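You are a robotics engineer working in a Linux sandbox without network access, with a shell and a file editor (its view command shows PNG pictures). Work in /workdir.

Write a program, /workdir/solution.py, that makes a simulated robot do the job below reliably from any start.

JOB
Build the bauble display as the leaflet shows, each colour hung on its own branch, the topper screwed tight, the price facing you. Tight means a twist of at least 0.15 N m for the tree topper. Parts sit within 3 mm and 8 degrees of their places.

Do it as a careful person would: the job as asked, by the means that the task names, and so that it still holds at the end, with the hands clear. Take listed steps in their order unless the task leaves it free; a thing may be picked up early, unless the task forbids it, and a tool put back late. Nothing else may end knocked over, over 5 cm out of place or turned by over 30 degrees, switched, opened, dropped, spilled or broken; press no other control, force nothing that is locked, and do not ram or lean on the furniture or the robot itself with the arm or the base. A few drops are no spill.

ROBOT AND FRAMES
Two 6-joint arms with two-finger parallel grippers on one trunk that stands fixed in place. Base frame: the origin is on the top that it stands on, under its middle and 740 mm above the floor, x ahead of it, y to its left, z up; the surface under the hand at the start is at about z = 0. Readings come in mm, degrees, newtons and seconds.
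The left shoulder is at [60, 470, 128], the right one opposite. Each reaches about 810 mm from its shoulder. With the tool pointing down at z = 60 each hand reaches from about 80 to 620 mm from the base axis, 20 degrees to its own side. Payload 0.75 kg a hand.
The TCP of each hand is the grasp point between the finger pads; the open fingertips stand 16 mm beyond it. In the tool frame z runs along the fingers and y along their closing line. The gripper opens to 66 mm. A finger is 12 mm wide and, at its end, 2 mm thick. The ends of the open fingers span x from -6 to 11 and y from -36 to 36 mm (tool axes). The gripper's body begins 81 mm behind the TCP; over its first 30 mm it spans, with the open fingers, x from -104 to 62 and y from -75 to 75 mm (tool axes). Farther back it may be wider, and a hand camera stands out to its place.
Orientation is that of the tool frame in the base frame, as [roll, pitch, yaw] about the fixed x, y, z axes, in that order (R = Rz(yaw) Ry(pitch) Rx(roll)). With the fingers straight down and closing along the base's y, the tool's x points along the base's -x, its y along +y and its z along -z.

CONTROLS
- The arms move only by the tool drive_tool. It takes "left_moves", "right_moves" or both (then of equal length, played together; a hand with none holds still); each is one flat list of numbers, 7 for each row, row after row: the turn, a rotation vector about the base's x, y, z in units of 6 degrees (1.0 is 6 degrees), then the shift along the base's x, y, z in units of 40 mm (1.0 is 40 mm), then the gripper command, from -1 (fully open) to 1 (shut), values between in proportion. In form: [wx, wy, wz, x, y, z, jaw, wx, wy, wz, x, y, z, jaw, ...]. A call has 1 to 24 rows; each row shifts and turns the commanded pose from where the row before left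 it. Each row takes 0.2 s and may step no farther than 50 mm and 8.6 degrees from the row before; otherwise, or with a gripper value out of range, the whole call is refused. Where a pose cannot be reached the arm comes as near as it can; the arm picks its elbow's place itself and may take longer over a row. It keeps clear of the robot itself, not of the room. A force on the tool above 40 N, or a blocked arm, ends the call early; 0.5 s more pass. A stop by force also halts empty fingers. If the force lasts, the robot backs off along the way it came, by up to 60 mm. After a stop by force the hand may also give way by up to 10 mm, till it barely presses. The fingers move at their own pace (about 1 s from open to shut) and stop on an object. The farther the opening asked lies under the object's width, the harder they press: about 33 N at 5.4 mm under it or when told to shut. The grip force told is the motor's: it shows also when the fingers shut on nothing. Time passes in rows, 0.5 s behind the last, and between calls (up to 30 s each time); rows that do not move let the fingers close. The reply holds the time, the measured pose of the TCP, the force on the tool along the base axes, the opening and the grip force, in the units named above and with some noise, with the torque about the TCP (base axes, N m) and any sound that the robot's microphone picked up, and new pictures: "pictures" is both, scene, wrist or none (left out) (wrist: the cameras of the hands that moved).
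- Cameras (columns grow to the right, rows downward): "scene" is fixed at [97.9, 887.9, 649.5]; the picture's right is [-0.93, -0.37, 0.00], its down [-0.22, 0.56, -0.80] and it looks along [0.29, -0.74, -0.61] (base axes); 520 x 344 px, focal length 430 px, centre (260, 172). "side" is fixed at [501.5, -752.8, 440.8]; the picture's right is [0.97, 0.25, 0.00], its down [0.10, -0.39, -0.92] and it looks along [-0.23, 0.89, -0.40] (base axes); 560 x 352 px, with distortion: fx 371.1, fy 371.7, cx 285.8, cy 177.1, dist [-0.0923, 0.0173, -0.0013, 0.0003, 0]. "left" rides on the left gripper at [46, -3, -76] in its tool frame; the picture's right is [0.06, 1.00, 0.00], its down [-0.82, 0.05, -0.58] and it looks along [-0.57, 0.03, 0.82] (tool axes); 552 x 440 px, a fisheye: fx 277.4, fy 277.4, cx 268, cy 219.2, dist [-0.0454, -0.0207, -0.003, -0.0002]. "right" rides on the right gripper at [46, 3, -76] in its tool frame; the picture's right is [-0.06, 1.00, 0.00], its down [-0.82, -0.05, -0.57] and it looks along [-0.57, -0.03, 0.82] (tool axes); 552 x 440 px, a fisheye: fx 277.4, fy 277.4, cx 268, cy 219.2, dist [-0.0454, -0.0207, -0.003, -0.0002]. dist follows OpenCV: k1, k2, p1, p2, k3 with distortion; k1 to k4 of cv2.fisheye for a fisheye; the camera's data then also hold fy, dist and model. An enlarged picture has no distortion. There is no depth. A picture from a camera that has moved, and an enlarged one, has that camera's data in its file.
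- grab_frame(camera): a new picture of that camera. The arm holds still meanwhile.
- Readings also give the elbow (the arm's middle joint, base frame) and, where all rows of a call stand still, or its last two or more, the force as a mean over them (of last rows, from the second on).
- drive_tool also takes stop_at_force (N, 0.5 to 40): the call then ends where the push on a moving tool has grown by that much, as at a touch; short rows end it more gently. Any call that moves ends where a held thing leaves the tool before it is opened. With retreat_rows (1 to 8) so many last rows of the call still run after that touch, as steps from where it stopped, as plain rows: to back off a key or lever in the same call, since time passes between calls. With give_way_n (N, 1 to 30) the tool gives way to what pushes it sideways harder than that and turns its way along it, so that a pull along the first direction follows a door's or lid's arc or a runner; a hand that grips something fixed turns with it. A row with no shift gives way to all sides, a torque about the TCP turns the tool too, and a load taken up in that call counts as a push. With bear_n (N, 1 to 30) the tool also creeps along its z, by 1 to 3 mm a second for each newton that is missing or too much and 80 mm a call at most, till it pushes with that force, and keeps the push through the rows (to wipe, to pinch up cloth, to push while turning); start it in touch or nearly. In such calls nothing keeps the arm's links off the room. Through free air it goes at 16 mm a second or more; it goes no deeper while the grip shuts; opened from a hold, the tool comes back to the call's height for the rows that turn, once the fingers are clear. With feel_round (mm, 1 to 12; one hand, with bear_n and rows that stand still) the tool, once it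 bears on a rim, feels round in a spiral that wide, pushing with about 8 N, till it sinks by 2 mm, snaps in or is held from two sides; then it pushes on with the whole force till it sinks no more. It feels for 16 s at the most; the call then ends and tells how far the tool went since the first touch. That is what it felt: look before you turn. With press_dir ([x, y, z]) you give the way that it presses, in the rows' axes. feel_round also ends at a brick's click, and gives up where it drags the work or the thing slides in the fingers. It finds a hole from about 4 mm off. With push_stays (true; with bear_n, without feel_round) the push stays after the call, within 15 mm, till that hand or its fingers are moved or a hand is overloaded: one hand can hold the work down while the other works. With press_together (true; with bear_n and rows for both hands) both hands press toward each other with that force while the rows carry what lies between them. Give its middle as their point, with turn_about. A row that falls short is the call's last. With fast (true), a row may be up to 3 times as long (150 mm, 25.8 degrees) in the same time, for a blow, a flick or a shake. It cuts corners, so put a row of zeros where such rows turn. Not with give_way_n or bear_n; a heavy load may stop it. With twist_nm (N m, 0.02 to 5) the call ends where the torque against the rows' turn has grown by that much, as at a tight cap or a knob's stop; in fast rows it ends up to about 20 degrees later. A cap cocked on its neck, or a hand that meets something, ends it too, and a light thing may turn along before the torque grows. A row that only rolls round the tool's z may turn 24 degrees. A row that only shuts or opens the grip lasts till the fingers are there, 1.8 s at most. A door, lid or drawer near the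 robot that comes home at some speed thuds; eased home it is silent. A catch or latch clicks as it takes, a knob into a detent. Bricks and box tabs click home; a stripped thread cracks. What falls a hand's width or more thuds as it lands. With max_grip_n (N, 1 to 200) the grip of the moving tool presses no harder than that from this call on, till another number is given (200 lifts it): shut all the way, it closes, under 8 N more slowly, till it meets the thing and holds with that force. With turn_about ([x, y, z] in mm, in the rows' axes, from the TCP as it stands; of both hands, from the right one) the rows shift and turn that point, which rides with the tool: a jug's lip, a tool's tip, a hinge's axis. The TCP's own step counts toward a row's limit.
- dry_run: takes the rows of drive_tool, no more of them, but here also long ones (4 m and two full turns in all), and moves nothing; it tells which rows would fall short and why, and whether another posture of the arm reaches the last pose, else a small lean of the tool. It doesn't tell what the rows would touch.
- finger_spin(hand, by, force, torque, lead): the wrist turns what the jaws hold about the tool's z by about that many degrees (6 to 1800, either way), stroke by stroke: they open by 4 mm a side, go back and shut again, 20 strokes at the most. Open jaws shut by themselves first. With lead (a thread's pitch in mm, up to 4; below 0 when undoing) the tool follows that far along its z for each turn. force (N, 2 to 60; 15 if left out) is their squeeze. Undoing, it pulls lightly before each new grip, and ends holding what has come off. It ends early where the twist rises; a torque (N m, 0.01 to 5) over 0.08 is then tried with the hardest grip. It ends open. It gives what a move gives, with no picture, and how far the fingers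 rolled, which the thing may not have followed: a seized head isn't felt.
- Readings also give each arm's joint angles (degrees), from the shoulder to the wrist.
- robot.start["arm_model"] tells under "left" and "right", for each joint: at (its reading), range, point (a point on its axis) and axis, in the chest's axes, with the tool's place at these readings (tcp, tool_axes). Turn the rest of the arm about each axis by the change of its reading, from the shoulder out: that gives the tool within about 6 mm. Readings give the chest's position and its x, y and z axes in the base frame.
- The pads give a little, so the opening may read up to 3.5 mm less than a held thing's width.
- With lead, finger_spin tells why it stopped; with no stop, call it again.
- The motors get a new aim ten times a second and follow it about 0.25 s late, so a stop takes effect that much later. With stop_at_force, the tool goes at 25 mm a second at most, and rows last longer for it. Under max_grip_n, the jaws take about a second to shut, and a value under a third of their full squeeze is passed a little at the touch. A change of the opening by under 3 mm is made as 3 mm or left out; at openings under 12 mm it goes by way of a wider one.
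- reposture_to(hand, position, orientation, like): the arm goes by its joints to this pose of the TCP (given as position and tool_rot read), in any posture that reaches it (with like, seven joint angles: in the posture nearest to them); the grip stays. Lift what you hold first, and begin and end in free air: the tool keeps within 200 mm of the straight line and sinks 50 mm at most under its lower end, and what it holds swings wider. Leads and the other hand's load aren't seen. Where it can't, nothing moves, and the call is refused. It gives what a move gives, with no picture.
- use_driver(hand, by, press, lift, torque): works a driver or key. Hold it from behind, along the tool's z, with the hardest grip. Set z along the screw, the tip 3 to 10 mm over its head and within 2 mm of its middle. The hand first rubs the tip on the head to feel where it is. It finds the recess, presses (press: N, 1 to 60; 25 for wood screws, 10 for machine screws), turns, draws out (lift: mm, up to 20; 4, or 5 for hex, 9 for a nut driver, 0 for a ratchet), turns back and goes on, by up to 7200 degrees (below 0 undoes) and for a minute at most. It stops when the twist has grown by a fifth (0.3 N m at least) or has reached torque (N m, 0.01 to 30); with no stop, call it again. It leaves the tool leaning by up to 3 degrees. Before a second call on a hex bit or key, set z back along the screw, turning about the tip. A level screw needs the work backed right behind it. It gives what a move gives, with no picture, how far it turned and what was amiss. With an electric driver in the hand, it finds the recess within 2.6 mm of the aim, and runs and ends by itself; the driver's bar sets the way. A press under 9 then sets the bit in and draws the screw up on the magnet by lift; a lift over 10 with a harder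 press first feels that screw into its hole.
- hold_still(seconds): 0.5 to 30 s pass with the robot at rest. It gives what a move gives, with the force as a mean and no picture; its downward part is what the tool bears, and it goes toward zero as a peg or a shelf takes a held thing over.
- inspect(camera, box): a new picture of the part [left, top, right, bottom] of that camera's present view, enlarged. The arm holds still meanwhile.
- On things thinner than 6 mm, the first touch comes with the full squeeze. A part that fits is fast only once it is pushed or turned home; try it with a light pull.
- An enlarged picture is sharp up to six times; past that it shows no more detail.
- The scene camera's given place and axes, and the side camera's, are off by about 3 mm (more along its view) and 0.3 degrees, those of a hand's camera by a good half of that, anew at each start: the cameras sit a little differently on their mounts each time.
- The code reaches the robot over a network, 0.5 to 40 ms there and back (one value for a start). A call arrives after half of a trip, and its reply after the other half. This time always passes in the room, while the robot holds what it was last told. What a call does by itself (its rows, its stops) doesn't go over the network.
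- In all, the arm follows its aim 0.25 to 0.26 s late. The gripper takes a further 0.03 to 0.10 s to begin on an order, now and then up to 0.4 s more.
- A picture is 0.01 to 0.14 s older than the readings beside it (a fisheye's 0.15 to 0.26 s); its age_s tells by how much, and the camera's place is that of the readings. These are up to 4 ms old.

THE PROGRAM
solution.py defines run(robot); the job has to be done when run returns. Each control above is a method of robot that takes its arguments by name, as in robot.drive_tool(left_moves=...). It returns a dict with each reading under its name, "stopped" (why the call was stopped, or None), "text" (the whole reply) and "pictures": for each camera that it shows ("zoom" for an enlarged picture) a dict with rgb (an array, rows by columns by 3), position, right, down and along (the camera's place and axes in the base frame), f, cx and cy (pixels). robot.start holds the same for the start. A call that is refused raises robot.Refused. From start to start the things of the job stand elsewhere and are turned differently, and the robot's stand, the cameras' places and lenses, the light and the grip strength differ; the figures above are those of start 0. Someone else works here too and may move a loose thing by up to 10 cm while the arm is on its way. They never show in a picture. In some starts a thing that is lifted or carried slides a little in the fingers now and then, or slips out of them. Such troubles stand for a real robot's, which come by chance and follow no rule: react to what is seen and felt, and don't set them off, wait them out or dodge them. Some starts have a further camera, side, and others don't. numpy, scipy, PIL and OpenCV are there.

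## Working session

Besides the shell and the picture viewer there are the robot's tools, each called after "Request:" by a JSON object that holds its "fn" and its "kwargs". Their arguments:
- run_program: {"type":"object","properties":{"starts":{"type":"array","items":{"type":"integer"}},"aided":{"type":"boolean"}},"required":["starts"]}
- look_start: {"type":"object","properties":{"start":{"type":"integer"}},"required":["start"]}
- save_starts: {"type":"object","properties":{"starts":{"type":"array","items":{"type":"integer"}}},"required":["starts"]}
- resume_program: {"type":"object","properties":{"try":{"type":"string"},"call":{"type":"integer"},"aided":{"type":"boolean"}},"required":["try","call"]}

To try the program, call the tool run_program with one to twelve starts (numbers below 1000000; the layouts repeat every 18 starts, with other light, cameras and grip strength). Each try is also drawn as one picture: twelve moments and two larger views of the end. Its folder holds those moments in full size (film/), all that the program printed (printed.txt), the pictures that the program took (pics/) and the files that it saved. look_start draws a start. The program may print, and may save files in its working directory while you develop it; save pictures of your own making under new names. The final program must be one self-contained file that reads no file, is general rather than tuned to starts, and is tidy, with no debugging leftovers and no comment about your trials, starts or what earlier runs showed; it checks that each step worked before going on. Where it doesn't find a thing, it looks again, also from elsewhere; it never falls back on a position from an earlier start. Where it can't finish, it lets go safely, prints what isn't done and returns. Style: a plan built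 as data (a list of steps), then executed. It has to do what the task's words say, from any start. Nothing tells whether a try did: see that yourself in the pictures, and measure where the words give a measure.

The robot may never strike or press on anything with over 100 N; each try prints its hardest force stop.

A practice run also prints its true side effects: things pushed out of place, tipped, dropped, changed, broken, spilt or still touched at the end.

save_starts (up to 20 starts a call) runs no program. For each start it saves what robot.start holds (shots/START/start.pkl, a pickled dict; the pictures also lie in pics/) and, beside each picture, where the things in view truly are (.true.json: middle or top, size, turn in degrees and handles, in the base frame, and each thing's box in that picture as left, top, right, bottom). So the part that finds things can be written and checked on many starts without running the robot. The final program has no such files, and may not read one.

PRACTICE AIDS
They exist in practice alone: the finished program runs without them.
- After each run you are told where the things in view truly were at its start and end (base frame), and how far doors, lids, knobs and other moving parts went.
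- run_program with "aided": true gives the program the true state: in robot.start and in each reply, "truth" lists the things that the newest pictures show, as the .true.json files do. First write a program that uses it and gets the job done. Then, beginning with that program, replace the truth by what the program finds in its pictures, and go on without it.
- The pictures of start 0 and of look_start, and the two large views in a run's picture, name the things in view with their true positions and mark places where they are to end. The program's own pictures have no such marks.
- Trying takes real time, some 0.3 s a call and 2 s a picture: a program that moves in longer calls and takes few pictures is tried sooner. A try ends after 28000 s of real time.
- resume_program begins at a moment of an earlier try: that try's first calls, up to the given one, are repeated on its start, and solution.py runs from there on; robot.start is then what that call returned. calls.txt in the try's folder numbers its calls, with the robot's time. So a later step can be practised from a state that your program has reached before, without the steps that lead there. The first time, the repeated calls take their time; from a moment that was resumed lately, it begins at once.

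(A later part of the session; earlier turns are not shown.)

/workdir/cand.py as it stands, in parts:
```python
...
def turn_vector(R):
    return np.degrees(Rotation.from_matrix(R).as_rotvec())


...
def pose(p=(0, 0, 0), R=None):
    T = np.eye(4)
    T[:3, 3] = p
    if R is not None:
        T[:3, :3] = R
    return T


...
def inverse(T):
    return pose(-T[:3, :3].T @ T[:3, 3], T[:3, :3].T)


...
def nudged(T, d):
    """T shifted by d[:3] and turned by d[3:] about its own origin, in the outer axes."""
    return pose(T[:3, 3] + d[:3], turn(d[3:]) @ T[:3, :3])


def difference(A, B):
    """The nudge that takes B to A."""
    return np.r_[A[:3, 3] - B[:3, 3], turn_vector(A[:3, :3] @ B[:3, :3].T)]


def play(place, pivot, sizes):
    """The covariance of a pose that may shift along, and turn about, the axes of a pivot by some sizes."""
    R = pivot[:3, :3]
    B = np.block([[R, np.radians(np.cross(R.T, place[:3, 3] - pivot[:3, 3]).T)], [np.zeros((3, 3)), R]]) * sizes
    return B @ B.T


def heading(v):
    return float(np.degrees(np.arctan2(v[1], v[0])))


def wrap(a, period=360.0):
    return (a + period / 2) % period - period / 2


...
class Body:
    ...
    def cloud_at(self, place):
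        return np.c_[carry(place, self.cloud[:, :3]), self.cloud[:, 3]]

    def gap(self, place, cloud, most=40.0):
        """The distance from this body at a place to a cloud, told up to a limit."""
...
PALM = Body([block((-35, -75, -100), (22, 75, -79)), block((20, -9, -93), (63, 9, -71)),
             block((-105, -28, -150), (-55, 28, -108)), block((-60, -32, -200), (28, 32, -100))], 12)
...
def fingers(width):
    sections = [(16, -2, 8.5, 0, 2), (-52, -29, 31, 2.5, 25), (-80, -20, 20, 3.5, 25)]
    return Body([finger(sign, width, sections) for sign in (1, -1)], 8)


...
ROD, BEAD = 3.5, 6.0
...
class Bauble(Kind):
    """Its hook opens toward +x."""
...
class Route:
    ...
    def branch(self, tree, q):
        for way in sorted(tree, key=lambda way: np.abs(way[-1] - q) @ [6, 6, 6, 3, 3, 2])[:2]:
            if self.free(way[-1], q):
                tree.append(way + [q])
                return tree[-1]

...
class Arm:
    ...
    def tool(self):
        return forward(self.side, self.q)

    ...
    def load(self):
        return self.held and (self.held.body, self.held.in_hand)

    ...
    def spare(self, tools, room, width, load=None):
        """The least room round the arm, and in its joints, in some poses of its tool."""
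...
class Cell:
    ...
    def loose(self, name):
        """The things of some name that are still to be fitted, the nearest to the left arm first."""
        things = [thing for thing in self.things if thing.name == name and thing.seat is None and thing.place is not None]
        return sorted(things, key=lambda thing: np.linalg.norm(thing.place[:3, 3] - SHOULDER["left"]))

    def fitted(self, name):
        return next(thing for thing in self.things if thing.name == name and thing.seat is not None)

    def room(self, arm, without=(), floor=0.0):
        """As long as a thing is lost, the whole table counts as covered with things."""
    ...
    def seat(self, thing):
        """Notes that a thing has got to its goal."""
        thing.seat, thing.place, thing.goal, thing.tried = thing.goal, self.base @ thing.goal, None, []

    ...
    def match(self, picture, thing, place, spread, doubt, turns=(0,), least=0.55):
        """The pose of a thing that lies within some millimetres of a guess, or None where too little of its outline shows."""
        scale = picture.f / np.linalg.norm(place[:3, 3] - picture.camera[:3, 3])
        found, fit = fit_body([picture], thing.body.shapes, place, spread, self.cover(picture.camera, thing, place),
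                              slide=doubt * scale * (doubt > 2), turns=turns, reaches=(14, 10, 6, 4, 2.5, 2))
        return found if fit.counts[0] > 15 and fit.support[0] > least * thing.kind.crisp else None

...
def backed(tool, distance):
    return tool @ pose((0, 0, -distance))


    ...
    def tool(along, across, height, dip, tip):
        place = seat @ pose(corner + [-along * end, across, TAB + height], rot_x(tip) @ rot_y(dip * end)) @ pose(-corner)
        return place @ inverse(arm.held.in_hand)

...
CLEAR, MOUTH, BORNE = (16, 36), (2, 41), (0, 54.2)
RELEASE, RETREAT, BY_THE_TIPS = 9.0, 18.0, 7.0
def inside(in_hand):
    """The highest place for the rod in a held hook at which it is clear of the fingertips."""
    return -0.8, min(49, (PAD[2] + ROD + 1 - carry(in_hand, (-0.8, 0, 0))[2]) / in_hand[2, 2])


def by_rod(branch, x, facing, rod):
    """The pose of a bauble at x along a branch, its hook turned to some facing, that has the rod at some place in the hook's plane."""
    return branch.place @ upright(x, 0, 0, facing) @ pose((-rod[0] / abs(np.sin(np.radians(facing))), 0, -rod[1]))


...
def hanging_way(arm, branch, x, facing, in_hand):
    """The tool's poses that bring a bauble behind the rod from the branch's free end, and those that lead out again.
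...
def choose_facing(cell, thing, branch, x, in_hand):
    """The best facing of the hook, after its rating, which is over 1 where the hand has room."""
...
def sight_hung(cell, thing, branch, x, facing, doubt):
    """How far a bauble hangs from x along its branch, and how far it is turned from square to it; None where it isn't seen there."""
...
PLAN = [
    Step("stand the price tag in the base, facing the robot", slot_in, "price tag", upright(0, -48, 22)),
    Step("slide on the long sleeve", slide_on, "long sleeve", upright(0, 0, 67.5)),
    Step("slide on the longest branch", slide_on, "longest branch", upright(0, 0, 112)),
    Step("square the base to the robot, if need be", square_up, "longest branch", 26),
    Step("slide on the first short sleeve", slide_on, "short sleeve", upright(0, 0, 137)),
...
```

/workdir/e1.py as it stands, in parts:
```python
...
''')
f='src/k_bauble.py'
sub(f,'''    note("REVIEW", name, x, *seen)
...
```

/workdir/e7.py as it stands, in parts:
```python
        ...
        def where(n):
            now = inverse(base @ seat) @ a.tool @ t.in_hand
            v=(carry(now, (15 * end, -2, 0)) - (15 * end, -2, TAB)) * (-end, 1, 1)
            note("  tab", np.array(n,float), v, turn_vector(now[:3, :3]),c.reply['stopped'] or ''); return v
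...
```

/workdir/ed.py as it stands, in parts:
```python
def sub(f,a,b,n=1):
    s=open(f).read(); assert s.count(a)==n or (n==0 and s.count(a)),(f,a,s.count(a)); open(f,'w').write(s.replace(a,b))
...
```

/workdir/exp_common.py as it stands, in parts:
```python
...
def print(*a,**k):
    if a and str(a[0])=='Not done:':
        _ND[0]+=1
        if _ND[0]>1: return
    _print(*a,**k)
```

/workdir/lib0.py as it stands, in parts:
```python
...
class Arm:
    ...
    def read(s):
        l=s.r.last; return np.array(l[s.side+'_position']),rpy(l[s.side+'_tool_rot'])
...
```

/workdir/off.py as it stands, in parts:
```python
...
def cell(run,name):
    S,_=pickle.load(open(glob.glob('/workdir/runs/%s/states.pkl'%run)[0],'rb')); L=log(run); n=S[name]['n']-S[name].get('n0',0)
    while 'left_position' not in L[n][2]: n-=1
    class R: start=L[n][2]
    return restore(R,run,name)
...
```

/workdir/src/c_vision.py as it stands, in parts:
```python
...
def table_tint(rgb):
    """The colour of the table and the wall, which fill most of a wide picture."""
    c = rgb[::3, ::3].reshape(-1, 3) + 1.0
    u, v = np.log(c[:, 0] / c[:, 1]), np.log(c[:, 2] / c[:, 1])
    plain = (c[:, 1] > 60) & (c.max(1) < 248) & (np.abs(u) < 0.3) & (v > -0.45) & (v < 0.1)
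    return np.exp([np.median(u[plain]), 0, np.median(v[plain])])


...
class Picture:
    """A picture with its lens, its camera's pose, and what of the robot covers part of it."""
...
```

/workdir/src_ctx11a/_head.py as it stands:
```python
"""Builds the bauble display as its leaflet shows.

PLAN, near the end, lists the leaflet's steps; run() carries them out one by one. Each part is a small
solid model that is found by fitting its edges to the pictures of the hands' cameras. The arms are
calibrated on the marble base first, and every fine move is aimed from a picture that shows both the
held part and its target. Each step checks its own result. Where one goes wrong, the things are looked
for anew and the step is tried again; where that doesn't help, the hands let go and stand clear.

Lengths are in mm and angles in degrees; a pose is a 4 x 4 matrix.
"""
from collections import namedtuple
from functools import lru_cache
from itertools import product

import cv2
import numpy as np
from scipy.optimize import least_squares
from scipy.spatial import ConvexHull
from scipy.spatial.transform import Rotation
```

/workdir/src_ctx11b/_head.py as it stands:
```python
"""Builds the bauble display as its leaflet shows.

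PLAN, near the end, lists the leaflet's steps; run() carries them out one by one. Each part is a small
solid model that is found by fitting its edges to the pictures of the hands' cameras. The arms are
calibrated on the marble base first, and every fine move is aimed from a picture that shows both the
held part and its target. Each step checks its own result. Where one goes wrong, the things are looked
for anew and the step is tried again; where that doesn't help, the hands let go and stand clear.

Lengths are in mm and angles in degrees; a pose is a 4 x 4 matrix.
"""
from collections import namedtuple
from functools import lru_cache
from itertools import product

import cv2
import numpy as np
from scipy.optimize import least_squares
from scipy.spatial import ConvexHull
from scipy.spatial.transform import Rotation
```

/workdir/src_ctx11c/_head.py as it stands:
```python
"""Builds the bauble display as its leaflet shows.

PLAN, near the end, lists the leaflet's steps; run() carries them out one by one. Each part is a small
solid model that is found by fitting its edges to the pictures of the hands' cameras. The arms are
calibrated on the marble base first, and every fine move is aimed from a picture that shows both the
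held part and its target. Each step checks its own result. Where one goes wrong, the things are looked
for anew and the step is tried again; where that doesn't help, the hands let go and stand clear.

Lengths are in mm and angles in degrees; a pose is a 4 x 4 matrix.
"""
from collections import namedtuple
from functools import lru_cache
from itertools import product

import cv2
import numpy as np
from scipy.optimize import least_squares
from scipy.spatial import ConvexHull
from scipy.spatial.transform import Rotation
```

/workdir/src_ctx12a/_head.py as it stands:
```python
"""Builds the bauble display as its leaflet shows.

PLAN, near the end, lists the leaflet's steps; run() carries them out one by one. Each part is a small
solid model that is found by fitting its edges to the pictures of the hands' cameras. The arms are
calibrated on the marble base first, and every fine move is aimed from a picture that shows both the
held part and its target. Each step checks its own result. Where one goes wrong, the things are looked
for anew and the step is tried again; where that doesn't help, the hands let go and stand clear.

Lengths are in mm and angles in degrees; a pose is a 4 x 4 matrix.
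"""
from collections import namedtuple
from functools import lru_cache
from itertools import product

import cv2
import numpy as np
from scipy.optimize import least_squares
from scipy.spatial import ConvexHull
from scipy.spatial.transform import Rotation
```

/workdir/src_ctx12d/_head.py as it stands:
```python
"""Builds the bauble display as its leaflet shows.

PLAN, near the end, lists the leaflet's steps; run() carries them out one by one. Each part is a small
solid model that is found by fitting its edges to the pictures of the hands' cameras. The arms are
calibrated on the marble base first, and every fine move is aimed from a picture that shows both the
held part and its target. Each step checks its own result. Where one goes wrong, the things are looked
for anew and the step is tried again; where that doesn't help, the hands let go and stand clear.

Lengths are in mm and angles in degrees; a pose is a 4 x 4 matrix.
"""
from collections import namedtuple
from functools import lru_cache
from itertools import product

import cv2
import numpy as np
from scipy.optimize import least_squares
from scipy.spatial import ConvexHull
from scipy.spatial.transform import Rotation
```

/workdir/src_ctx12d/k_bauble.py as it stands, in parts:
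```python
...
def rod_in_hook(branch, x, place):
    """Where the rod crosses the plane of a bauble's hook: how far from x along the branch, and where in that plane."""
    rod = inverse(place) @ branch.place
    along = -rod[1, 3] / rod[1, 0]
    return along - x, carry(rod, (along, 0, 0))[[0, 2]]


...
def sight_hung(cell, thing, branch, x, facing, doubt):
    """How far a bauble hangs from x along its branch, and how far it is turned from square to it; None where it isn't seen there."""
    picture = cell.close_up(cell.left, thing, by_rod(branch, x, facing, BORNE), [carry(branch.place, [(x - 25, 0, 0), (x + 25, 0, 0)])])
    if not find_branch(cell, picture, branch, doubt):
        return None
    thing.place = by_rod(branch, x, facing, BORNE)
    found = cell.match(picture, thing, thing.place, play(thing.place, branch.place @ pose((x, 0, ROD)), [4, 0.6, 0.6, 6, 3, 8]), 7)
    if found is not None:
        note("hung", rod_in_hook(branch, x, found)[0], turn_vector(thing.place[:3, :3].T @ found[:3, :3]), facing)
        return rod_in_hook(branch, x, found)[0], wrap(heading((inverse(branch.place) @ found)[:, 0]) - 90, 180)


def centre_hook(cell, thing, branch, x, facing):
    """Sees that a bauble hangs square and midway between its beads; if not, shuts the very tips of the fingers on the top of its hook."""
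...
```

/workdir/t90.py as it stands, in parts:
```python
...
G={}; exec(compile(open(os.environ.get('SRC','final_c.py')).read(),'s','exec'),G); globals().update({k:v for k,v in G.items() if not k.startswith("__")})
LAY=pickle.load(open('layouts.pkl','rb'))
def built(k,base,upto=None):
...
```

View /workdir/v/a.png

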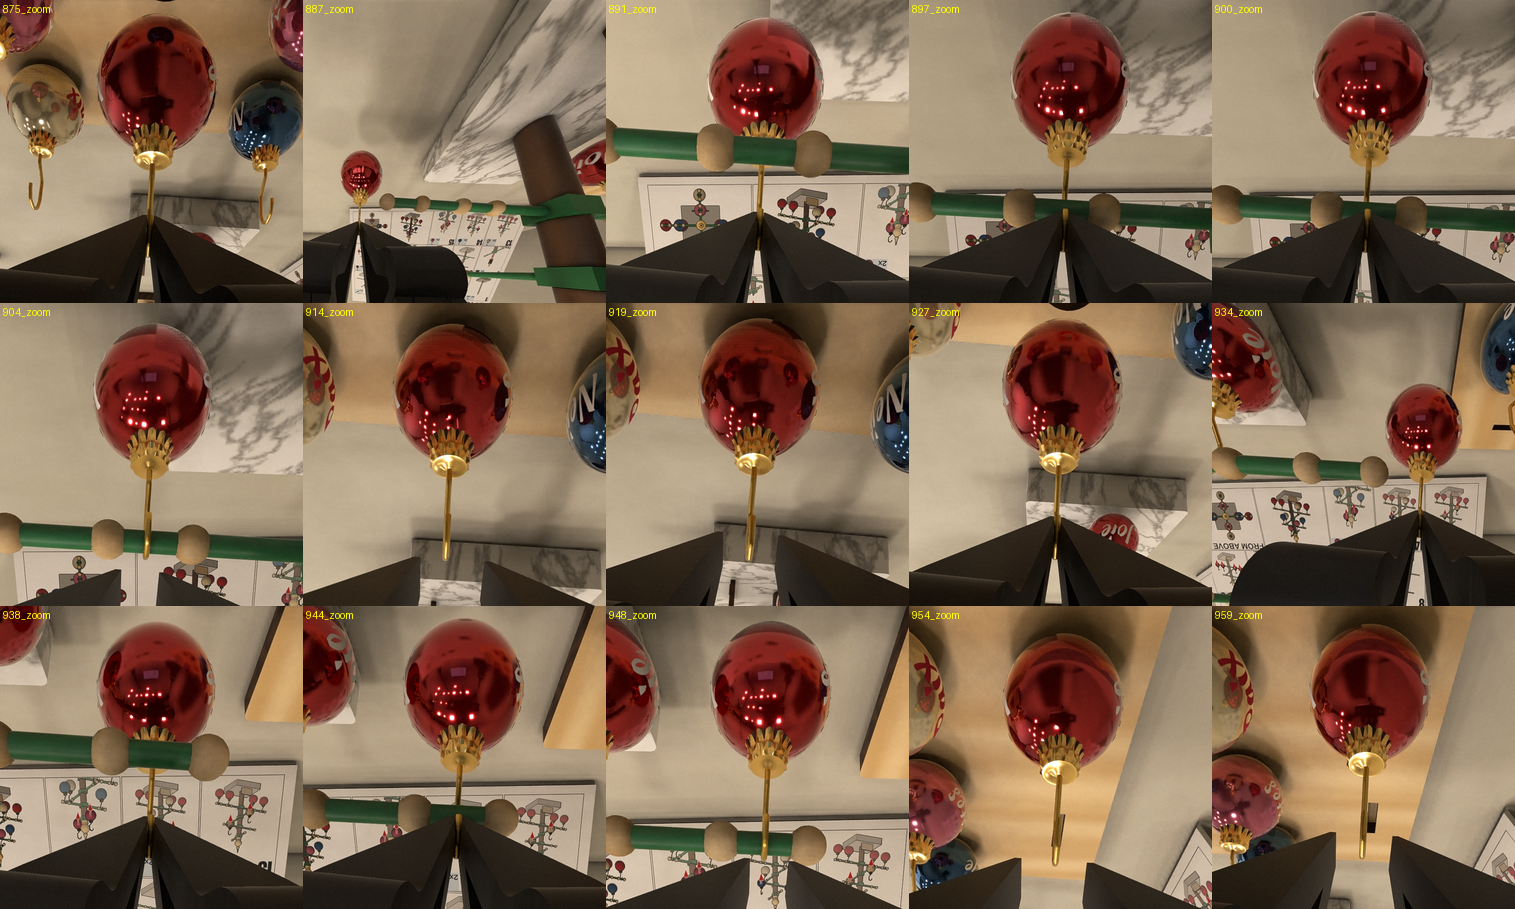

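```bash
cd /workdir; grep -n "class Grip" -A22 src/d_models.py; grep -n "^PAD\|^HOOK\|^ARC\|^ROD\|HOOK =" -A1 src/*.py; grep -n "def let_go" -A22 src/g_hands.py; grep -h "hung\|REVIEW\|CENTRE" runs/053_start4616/notes.txt | head -40
```

```text
43:class Grip:
44-    """The tool's pose on a part that has a point between the pads, some way behind their ends; span is the part's width there."""
45-
46-    def __init__(self, span, point, azimuth, tilt, depth, roll=0.0, frame=pose()):
47-        self.tool = frame @ pose(point, pointing(azimuth, tilt) @ rot_z(roll)) @ pose((0, 0, depth) - PAD)
48-        self.span, self.opening = span, span + (18 if 10 < span < 35 else 13)
49-
50-
51-def all_round(span, point, depth, attitudes):
52-    """Grips from every side of a round part, with some pairs of tilt and roll."""
53-    return [Grip(span, point, azimuth, tilt, depth, roll) for tilt, roll in attitudes for azimuth in range(0, 360, 10)]
54-
55-
56-class Kind:
57-    """Every kind of part tells:
58-
59-    body: its shapes.
60-    half: half the length of the post that it covers.
61-    probes: (material, share, points), where that share of the points shows the material from any side.
62-    crisp: the share of its outline that a picture may be expected to show.
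63-    slide: how far a picture may move it in the hand without good reason.
64-    standing, lying: its poses at the origin as it is laid out, and as it may be after a fall.
65-    plain: how many of its probes and shapes are to be looked for after a fall, if not all.
src/d_models.py:6:PAD = np.array([3.4, 0.0, 16.0])
src/d_models.py-7-PALM = Body([block((-35, -75, -100), (22, 75, -79)), block((20, -9, -93), (63, 9, -71)),
--
src/d_models.py:30:ROD, BEAD = 3.5, 6.0
src/d_models.py-31-SLOT = np.array([0.0, -48.0, BASE_TOP])
--
src/d_models.py:120:ARC = np.array([0.0, 0.0, 51.0])
src/d_models.py:121:HOOK = np.array([(x, 0, z) for x, z in [(0, 26), (0, 32.5), (-7.5, 40.5), (-7.5, 51), (-5.3, 56.3), (0, 58.5),
src/d_models.py-122-                                        (5.3, 56.3), (7.5, 51), (7.5, 49.3)]])
121:def let_go(arm, place, back=45, opening=None):
122-    """Opens the hand on a thing that has come to some place, and draws it back along the fingers."""
123-    arm.release(place, opening)
124-    arm.trace = []
125-    arm.move(backed(arm.tool, back), 10)
126-    arm.trace = []
127-
128-
129-def handy_place(cell, arm, rest, grips):
130-    """A pose on the bare table, or None, at which an arm can rest what it holds in some way, and the left hand can take it well."""
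131-    thing, left, rated = arm.held, cell.left, []
132-    room, later = cell.room(arm, [left], -50), cell.room(left, [cell.right], -50)
133-    grips = [grip for grip in grips if lowest(rest @ grip.tool, grip.opening) > 0]
134-    if not grips or lowest(rest @ inverse(thing.in_hand), arm.grip.opening) < -3:
135-        return None
136-
137-    def ease(hand, tool, room):
138-        return min(20, hand.spare([tool, backed(tool, 45), shifted(tool, [0, 0, 40])], room, arm.grip.opening)) - 2 * strain(hand, tool)
139-
140-    for x, y, turned in product(range(170, 460, 30), range(-200, 330, 30), spun(20, rest)):
141-        place = shifted(turned, [x, y, 0])
142-        cost = strain(arm, place @ inverse(thing.in_hand)) + np.hypot(x - 230, y - 60) / 150
143-        gap = min(room.gaps(thing.body, place)) if cost < 8 else 0
831 hung 0.7 [0.3 -0.4 -4.3] 90
914 hung -0.5 [0.1 -1.6 2.8] 90
959 hung -0.2 [0.0 0.2 -0.5] 90
1001 hung -0.1 [0.5 -0.9 -0.7] 90
1041 hung 0.1 [-0.1 -0.6 -0.9] 90
1079 hung 0.5 [0.3 -1.1 -0.8] 90
1116 hung -0.6 [0.1 -1.2 -0.6] 90
1158 hung -0.6 [0.2 -0.7 -0.6] 90
1198 hung -0.6 [-0.1 -0.1 -0.3] -90
1236 hung -0.9 [-0.0 -0.2 -0.4] -90
1243 hung 0.5 [-0.4 -1.4 -2.1] 90.0
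1243 REVIEW red bauble 65 0.5 -2.1
1248 hung -0.5 [-0.2 -1.2 2.9] 90.0
1248 REVIEW red bauble -65 -0.5 2.9
1253 hung -0.4 [-0.7 1.3 -0.9] 90.0
1253 REVIEW red bauble 122 -0.4 -0.9
1258 hung -0.1 [0.5 -0.7 -0.6] 90.0
1258 REVIEW red bauble -122 -0.1 -0.7
1263 hung 0.3 [0.4 -0.6 -0.8] 90.0
1263 REVIEW gold bauble 98 0.3 -0.8
1268 hung 0.5 [0.5 -0.9 -0.4] 90.0
1268 REVIEW gold bauble -98 0.5 -0.4
1272 hung -0.6 [0.4 -1.4 -0.2] 90.0
1272 REVIEW blue bauble 74 -0.6 -0.2
1277 hung -0.6 [0.2 -0.6 -0.8] 90.0
1277 REVIEW blue bauble -74 -0.6 -0.8
1282 hung -0.7 [-0.0 -0.2 0.1] -90.0
1282 REVIEW pink bauble 50 -0.7 0.1
1285 hung -1.0 [0.1 -0.2 -1.0] -90.0
1285 REVIEW pink bauble -50 -1.0 -1.0
```

```bash
cd /workdir; cat > t98.py <<'E'
import glob,re,numpy as np
rows=[]
for f in sorted(glob.glob('runs/0[45]*/notes.txt')):
    L=open(f).read().split('\n'); hung=[]; rev=[]; cur=None
    for l in L:
        w=l.split()
        if len(w)>2 and w[1]=='dry': hung.append(None)
        if len(w)>2 and w[1]=='hung' and hung and not rev and not l.endswith('.0'): hung[-1]=(float(w[2]),float(w[5].strip(']')))
        if len(w)>2 and w[1]=='REVIEW': rev.append((float(w[4]),float(w[5]),float(w[6])))
    hung=[h for h in hung if h]
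    if len(rev)==10 and len(hung)==10:
        d=[(r[1]-h[0])*np.sign(r[0]) for r,h in zip(rev,hung)]; rows.append(d)
        print(f[5:-10],' '.join('%5.1f'%v for v in d),'| max %.1f'%max(abs(r[1]) for r in rev), 'centre',sum('CENTRE' in l for l in L))
print(np.round(np.mean(rows,0),2),np.round(np.std(rows,0),2))
E
python t98.py; cat > t99.py <<'E'
from t90 import *
k=9; b=LAY[k][0]; c=built(k,b); arm=c.left
for s in PLAN:
    if s.action is hang:
        t=c.loose(s.part)[0]; br=c.fitted(s.where[0]); X=s.where[1]; row=[]
        for g in t.kind.grips:
            r,fa=choose_facing(c,t,br,X,inverse(g.tool)); inw,outw=hanging_way(arm,br,X,fa,inverse(g.tool))
            way=[nudged(a,difference(b,a)*u) for a,b in zip(outw,outw[1:]) for u in np.linspace(0,1,8)]
            own=t.body.cloud_at(by_rod(br,X,fa,BORNE))
            others=[o for o in c.things if o.seat is not None and 'bauble' in o.name]
            full=inw+[by_rod(br,X,fa,inside(inverse(g.tool)))@g.tool]+outw
            row.append('%4.1f/%4.1f/%4.1f'%(min(fingers(9).gap(w,own) for w in way), min([min(fingers(9).gap(w,o.body.cloud_at(o.place)),PALM.gap(w,o.body.cloud_at(o.place))) for w in full for o in others]+[99]), min(fingers(9).gap(w,br.body.cloud_at(br.place)) for w in way)))
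        print(t.name[:4],X,' '.join(row))
        t.goal=inverse(c.base)@by_rod(br,X,fa,BORNE); c.seat(t)
E
export OMP_NUM_THREADS=1 OPENBLAS_NUM_THREADS=1; SRC=cand.py python t99.py
```

```text
040_start1801   0.1  -0.3   0.0  -0.3   0.0   0.1   0.0  -0.1  -0.2   0.4 | max 0.5 centre 0
040_start1912  -0.4   0.1  -0.2  -0.1  -0.1   0.1   0.1  -0.1   0.2  -0.0 | max 0.6 centre 0
040_start2133  -0.4  -0.1  -0.1  -0.3   0.2  -0.2  -0.2   0.1   0.2  -0.1 | max 1.0 centre 0
040_start2248   0.0  -0.2   0.1  -0.3   0.2  -0.2   0.1  -0.0  -0.2   0.2 | max 0.7 centre 0
040_start2357  -0.5  -0.0  -0.1   0.1   0.0  -0.1   0.0   0.1   0.1  -0.2 | max 0.9 centre 0
040_start2454  -0.2  -0.1  -0.1  -0.3   0.1  -0.3  -0.4  -0.0  -0.1   0.2 | max 1.3 centre 0
040_start2564  -0.1  -0.1  -0.0   0.2  -0.3   0.1   0.1  -0.3  -0.1   0.1 | max 1.4 centre 0
040_start2676  -0.3  -0.1  -0.3  -0.1  -0.1   0.1   0.1  -0.0  -0.2   0.1 | max 1.2 centre 0
040_start2786   0.7  -1.5  -0.3  -1.5  -0.6  -0.0   0.1   0.2  -0.7   0.2 | max 1.7 centre 0
040_start2895   0.0  -0.3   0.0  -0.2  -0.1   0.1   0.1  -0.0  -0.2   0.2 | max 0.7 centre 0
042_start2133  -0.9   0.7  -1.0   0.1   0.0  -0.0   0.2  -0.0   0.2  -0.0 | max 1.3 centre 0
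049_start3204   0.5  -0.9   0.6  -1.0  -0.2  -0.0   0.0  -0.0  -0.2  -0.0 | max 0.9 centre 0
049_start3314  -0.2  -0.0   0.1  -0.1   0.1  -0.1   0.0  -0.2  -0.1   0.1 | max 0.9 centre 0
049_start3423   0.3   0.1  -0.1  -0.1  -0.1  -0.1   0.0  -0.0   0.2  -0.1 | max 0.6 centre 0
049_start3643  -0.2  -0.0  -0.1  -0.0  -0.1  -0.0   0.0  -0.0  -0.2   0.2 | max 0.9 centre 0
049_start3754  -0.3   0.2  -0.2  -0.0   0.1  -0.1  -0.1  -0.1   0.1  -0.0 | max 1.0 centre 0
049_start3863  -0.2  -0.1   0.0  -0.1   0.0  -0.0  -0.1   0.1  -0.1   0.1 | max 1.1 centre 0
049_start3973   0.6  -0.7   0.2  -0.0   0.0  -0.0   0.0  -0.1  -0.2   0.1 | max 0.9 centre 0
049_start4069  -0.1  -0.1  -0.1  -0.1  -0.2  -0.0   0.1  -0.2  -0.2   0.2 | max 0.7 centre 0
049_start4180  -0.1  -0.0  -0.1  -0.1   0.0  -0.0   0.1  -0.1   0.1  -0.1 | max 1.2 centre 0
049_start4293  -0.4  -0.2   0.0  -0.2  -0.1  -0.0  -0.1   0.2   0.2  -0.1 | max 1.4 centre 0
049_start4408   0.2  -0.1   0.2  -0.1   0.1  -0.0   0.0  -0.0  -0.1   0.1 | max 1.0 centre 0
053_start4616  -0.2  -0.0  -0.2  -0.0   0.2  -0.0   0.0  -0.0  -0.1   0.1 | max 1.0 centre 0
053_start4728  -0.5   0.6  -0.7   0.2   0.0  -0.0   0.0  -0.0  -0.1   0.1 | max 1.4 centre 0
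053_start5258   0.0  -0.1   0.1  -0.1   0.0   0.1   0.0  -0.0  -0.1   0.2 | max 0.8 centre 0
053_start5807  -1.6   1.0  -1.0  -0.1   0.0  -0.2   0.0  -0.0  -0.2   0.1 | max 1.3 centre 0
053_start5917  -0.3  -0.0   0.0   0.1   0.0   0.1  -0.5  -0.0  -0.1   0.1 | max 0.6 centre 0
053_start6013   0.0  -0.0  -0.1   0.1  -0.1  -0.0   0.0  -0.1  -0.1   0.2 | max 0.8 centre 0
053_start6124   0.0  -0.2   0.2  -0.1  -0.1   0.1   0.0   0.1   0.1  -0.0 | max 0.7 centre 0
053_start6237   0.1  -0.1   0.0  -0.1   0.1  -0.0   0.1   0.2   0.1  -0.2 | max 1.2 centre 0
053_start6352  -0.1   0.1  -0.1   0.2   0.2  -0.0   0.2   0.1  -0.1   0.2 | max 0.4 centre 0
053_start6450   0.0  -0.0   0.0  -0.0   0.0  -0.1   0.1  -0.1  -0.2   0.1 | max 0.7 centre 0
053_start6566   0.0  -0.0   0.0  -0.1   0.0  -0.0  -0.1  -0.0   0.1  -0.1 | max 0.9 centre 0
053_start6675   0.0  -0.1  -0.1  -0.1   0.1   0.1   0.0  -0.0  -0.2   0.1 | max 0.7 centre 0
055_start8206   0.0  -0.2  -0.1   0.1   0.1  -0.0   0.2  -0.1  -0.1   0.1 | max 0.9 centre 0
055_start8408  -0.1  -0.0   0.0  -0.1  -0.1   0.1  -0.1   0.0  -0.3   0.2 | max 0.7 centre 0
055_start8530   0.1  -0.1  -0.1  -0.1   0.0  -0.0   0.1  -0.1  -0.2   0.2 | max 0.7 centre 0
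[-0.12 -0.08 -0.1  -0.12 -0.02 -0.01  0.   -0.01 -0.08  0.08] [0.39 0.39 0.29 0.31 0.15 0.1  0.14 0.11 0.18 0.13]
red  65 16.6/99.0/16.5 16.8/99.0/15.6 16.5/99.0/16.5 15.5/99.0/15.4 14.8/99.0/12.1
red  -65 16.6/40.0/16.5 16.8/40.0/15.6 16.5/40.0/16.5 15.5/40.0/15.4 16.2/40.0/15.3
red  122 16.6/39.9/16.5 16.8/39.8/16.5 16.5/39.9/16.5 16.4/39.4/16.5 16.2/39.5/16.5
red  -122 16.6/39.9/16.5 16.8/39.8/16.5 16.5/39.9/16.5 16.4/39.4/16.5 16.2/39.5/16.5
gold 98 16.6/40.0/16.5 16.8/40.0/16.5 16.5/40.0/16.5 16.4/40.0/16.5 16.2/40.0/16.5
gold -98 16.6/40.0/16.5 16.8/40.0/16.5 16.5/40.0/16.5 16.4/40.0/16.5 16.2/40.0/16.5
blue 74 16.6/40.0/16.5 16.8/40.0/15.9 16.5/40.0/16.5 16.4/40.0/15.8 16.2/40.0/15.8
blue -74 16.6/40.0/16.5 16.8/40.0/15.9 16.5/40.0/16.5 16.4/40.0/15.8 16.2/40.0/15.8
pink 50 16.6/40.0/16.5 16.8/40.0/16.5 16.5/40.0/16.5 16.4/40.0/16.5 16.2/40.0/16.5
pink -50 16.6/40.0/16.5 16.8/40.0/16.5 16.5/40.0/16.5 16.4/40.0/16.5 16.2/40.0/16.5
```

```bash
cd /workdir; cat > t100.py <<'E'
from t90 import *
import json,cv2
k=9; b=LAY[k][0]; c=built(k,b); arm=c.left
for s in PLAN:
    if s.action is hang:
        t=c.loose(s.part)[0]; br=c.fitted(s.where[0]); X=s.where[1]
        if 'blue' in t.name or 'pink' in t.name or 'gold' in t.name:
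            print('before',t.name,X,[round(min(arm.spare([backed(by_rod(c.fitted('longest branch'),x,-90,BORNE)@Bauble.grips[0].tool,d)],c.room(arm,[o,c.fitted('longest branch')]),RELEASE) for d in (7,16,25)),1) for x,o in reds[:2]])
        fa=90*np.sign(choose_facing(c,t,br,X,inverse(t.kind.grips[0].tool))[1])
        if X==65: reds=[]
        reds.append((X,t))
        t.goal=inverse(c.base)@by_rod(br,X,fa,BORNE); c.seat(t)
def note(*a):
    if a[0]=='match': print('  match',a[1],'support %.2f n %d'%(a[3].support[0],a[3].counts[0]),np.round(difference(inverse(a[5])@a[4],pose()),1))
    elif a[0]=='hung': print('  hung',np.round(a[1],1),np.round(a[2],1))
G['note']=note
tint=table_tint(cv2.imread('runs/056_start9549/pics/1229_zoom.png')[:,:,::-1])
b0=br.place.copy()
for n,w in ((1301,25),(1303,10),(1316,25),(1318,10),(1331,25),(1333,10),(1376,25),(1378,10)):
    d=json.load(open(f'runs/056_start9549/pics/{n}_zoom.json')); d['rgb']=cv2.imread(f'runs/056_start9549/pics/{n}_zoom.png')[:,:,::-1]
    br.place=b0.copy(); tool=backed(by_rod(br,X,fa,BORNE)@Bauble.grips[0].tool,25)
    p=Picture(d,tint,tool@arm.mount,[(fingers(w+1).shapes,inverse(arm.mount),1.0)])
    c.close_up=lambda *a,**k:p
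    print(n,sight_hung(c,t,br,X,fa,3 if w>20 else 8))
E
export OMP_NUM_THREADS=1 OPENBLAS_NUM_THREADS=1; cat mk.sh; cat src/_head.py src/[a-y]_*.py > /tmp/raw.py;  SRC=/tmp/raw.py python - <<'E'
import builtins; builtins.note=lambda *a:None
exec(open('t100.py').read())
E
```

```text
#!/bin/bash
# mk.sh [experiment.py]
if [ -n "$1" ]; then cat src/_head.py src/[a-y]_*.py exp_common.py $1 > solution.py; else cat src/_head.py src/[a-z]_*.py | grep -vE '^\s*(note|mark)\(' | python tidy.py > solution.py; fi
python -c "import ast;ast.parse(open('solution.py').read())"
before gold bauble 98 [np.float64(-0.5), np.float64(-0.5)]
before gold bauble -98 [np.float64(-0.5), np.float64(-0.5)]
before blue bauble 74 [np.float64(-0.5), np.float64(-0.5)]
before blue bauble -74 [np.float64(-6.4), np.float64(-0.5)]
before pink bauble 50 [np.float64(-6.4), np.float64(-6.4)]
before pink bauble -50 [np.float64(-6.4), np.float64(-6.4)]
  match shortest branch support 0.89 n 180 [ 0.2 -0.7 -1.7  0.   0.1  0.2]
  match pink bauble support 0.12 n 227 [-4.5 -4.2  0.  -0.4  4.4  0.3]
1301 None
  match shortest branch support 0.93 n 180 [ 0.2 -0.8 -1.7  0.   0.1  0.2]
  match pink bauble support 0.13 n 225 [-4.6 -4.2 -0.1 -2.2  4.5  0.3]
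1303 None
  match shortest branch support 0.88 n 178 [ 0.4 -0.6 -1.3  0.  -0.   0.2]
  match pink bauble support 0.13 n 227 [-4.3 -4.2  0.1 -0.5  4.2  0.3]
1316 None
  match shortest branch support 0.93 n 175 [ 0.4 -0.5 -1.4  0.   0.1  0.2]
  match pink bauble support 0.14 n 226 [-4.4 -4.2 -0.  -2.2  4.3  0.2]
1318 None
  match shortest branch support 0.87 n 180 [ 0.2 -0.2 -1.   0.   0.   0.1]
  match pink bauble support 0.14 n 228 [-4.4 -4.2  0.1 -0.9  4.3 -0.1]
1331 None
  match shortest branch support 0.94 n 174 [ 0.2 -0.2 -1.   0.   0.1  0.1]
  match pink bauble support 0.12 n 227 [-4.4 -4.2 -0.1 -2.2  4.4  0.2]
1333 None
  match shortest branch support 0.90 n 177 [ 0.1  0.1 -0.6  0.  -0.1  0. ]
  match pink bauble support 0.14 n 226 [-4.3 -4.2 -0.  -2.2  4.3  0.3]
1376 None
  match shortest branch support 0.94 n 170 [ 0.1  0.2 -0.6  0.  -0.1  0.2]
  match pink bauble support 0.14 n 225 [-4.3 -4.3  0.  -0.5  4.2  0.3]
1378 None
```

```bash
cd /workdir; python - <<'E'
from ed import sub
f='src/k_bauble.py'
sub(f,'''    thing.place = by_rod(branch, x, facing, BORNE)
    found = cell.match(picture, thing, thing.place, play(thing.place, branch.place @ pose((x, 0, ROD)), [4, 0.6, 0.6, 6, 3, 8]), 7)
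    if found is not None:
        note("hung", rod_in_hook(branch, x, found)[0], turn_vector(thing.place[:3, :3].T @ found[:3, :3]), facing)
        return rod_in_hook(branch, x, found)[0], wrap(heading((inverse(branch.place) @ found)[:, 0]) - 90, 180)
''','''    thing.place = by_rod(branch, x, facing, BORNE)
    for along, far in ((x, 7), (x + 6, 3), (x - 6, 3), (x, 3)):
        guess = by_rod(branch, along, facing, BORNE)
        found = cell.match(picture, thing, guess, play(guess, branch.place @ pose((along, 0, ROD)), [4, 0.6, 0.6, 6, 3, 8]), far)
        if found is not None:
            note("hung", rod_in_hook(branch, x, found)[0], turn_vector(thing.place[:3, :3].T @ found[:3, :3]), facing)
            return rod_in_hook(branch, x, found)[0], wrap(heading((inverse(branch.place) @ found)[:, 0]) - 90, 180)
''')
E
export OMP_NUM_THREADS=1 OPENBLAS_NUM_THREADS=1; cat src/_head.py src/[a-y]_*.py > /tmp/raw.py;  SRC=/tmp/raw.py python - <<'E'
import builtins; builtins.note=lambda *a:None
exec(open('t100.py').read())
E
```

```text
before gold bauble 98 [np.float64(-0.5), np.float64(-0.5)]
before gold bauble -98 [np.float64(-0.5), np.float64(-0.5)]
before blue bauble 74 [np.float64(-0.5), np.float64(-0.5)]
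before blue bauble -74 [np.float64(-6.4), np.float64(-0.5)]
before pink bauble 50 [np.float64(-6.4), np.float64(-6.4)]
before pink bauble -50 [np.float64(-6.4), np.float64(-6.4)]
  match shortest branch support 0.89 n 180 [ 0.2 -0.7 -1.7  0.   0.1  0.2]
  match pink bauble support 0.12 n 227 [-4.5 -4.2  0.  -0.4  4.4  0.3]
  match pink bauble support 0.71 n 242 [-0.8 -0.6 -0.   0.7  0.7 -0.1]
  hung 7.2 [ 0.7  0.7 -0.1]
1301 (np.float64(7.2083276974282455), -0.10250215834500409)
  match shortest branch support 0.93 n 180 [ 0.2 -0.8 -1.7  0.   0.1  0.2]
  match pink bauble support 0.13 n 225 [-4.6 -4.2 -0.1 -2.2  4.5  0.3]
  match pink bauble support 0.79 n 227 [-0.8 -0.6 -0.   0.7  0.7 -0.1]
  hung 7.2 [ 0.7  0.7 -0.1]
1303 (np.float64(7.1965357823033855), -0.04972940624091393)
  match shortest branch support 0.88 n 178 [ 0.4 -0.6 -1.3  0.  -0.   0.2]
  match pink bauble support 0.13 n 227 [-4.3 -4.2  0.1 -0.5  4.2  0.3]
  match pink bauble support 0.69 n 252 [-0.8 -0.6 -0.1  0.6  0.7 -0.5]
  hung 7.2 [ 0.6  0.7 -0.5]
1316 (np.float64(7.198980675226139), -0.5354943097435267)
  match shortest branch support 0.93 n 175 [ 0.4 -0.5 -1.4  0.   0.1  0.2]
  match pink bauble support 0.14 n 226 [-4.4 -4.2 -0.  -2.2  4.3  0.2]
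  match pink bauble support 0.77 n 234 [-0.6 -0.7  0.   0.6  0.5 -0.1]
  hung 7.2 [ 0.6  0.5 -0.1]
1318 (np.float64(7.211090836353776), -0.08704284679799912)
  match shortest branch support 0.87 n 180 [ 0.2 -0.2 -1.   0.   0.   0.1]
  match pink bauble support 0.14 n 228 [-4.4 -4.2  0.1 -0.9  4.3 -0.1]
  match pink bauble support 0.75 n 247 [-0.8 -0.6 -0.   0.6  0.7 -0.3]
  hung 7.2 [ 0.6  0.7 -0.3]
1331 (np.float64(7.199892576713758), -0.26954682723949475)
  match shortest branch support 0.94 n 174 [ 0.2 -0.2 -1.   0.   0.1  0.1]
  match pink bauble support 0.12 n 227 [-4.4 -4.2 -0.1 -2.2  4.4  0.2]
  match pink bauble support 0.79 n 227 [-0.6 -0.6  0.   0.7  0.5  0.1]
  hung 7.3 [0.7 0.5 0.1]
1333 (np.float64(7.251557716638004), 0.14821938154757675)
  match shortest branch support 0.90 n 177 [ 0.1  0.1 -0.6  0.  -0.1  0. ]
  match pink bauble support 0.14 n 226 [-4.3 -4.2 -0.  -2.2  4.3  0.3]
  match pink bauble support 0.77 n 237 [-0.6 -0.6 -0.   0.7  0.5  0.2]
  hung 7.2 [0.7 0.5 0.2]
1376 (np.float64(7.242254921905406), 0.2110615986397022)
  match shortest branch support 0.94 n 170 [ 0.1  0.2 -0.6  0.  -0.1  0.2]
  match pink bauble support 0.14 n 225 [-4.3 -4.3  0.  -0.5  4.2  0.3]
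  match pink bauble support 0.79 n 225 [-0.6 -0.6  0.   0.7  0.5  0.1]
  hung 7.2 [0.7 0.5 0.1]
1378 (np.float64(7.239910225535617), 0.14217653466559455)
```

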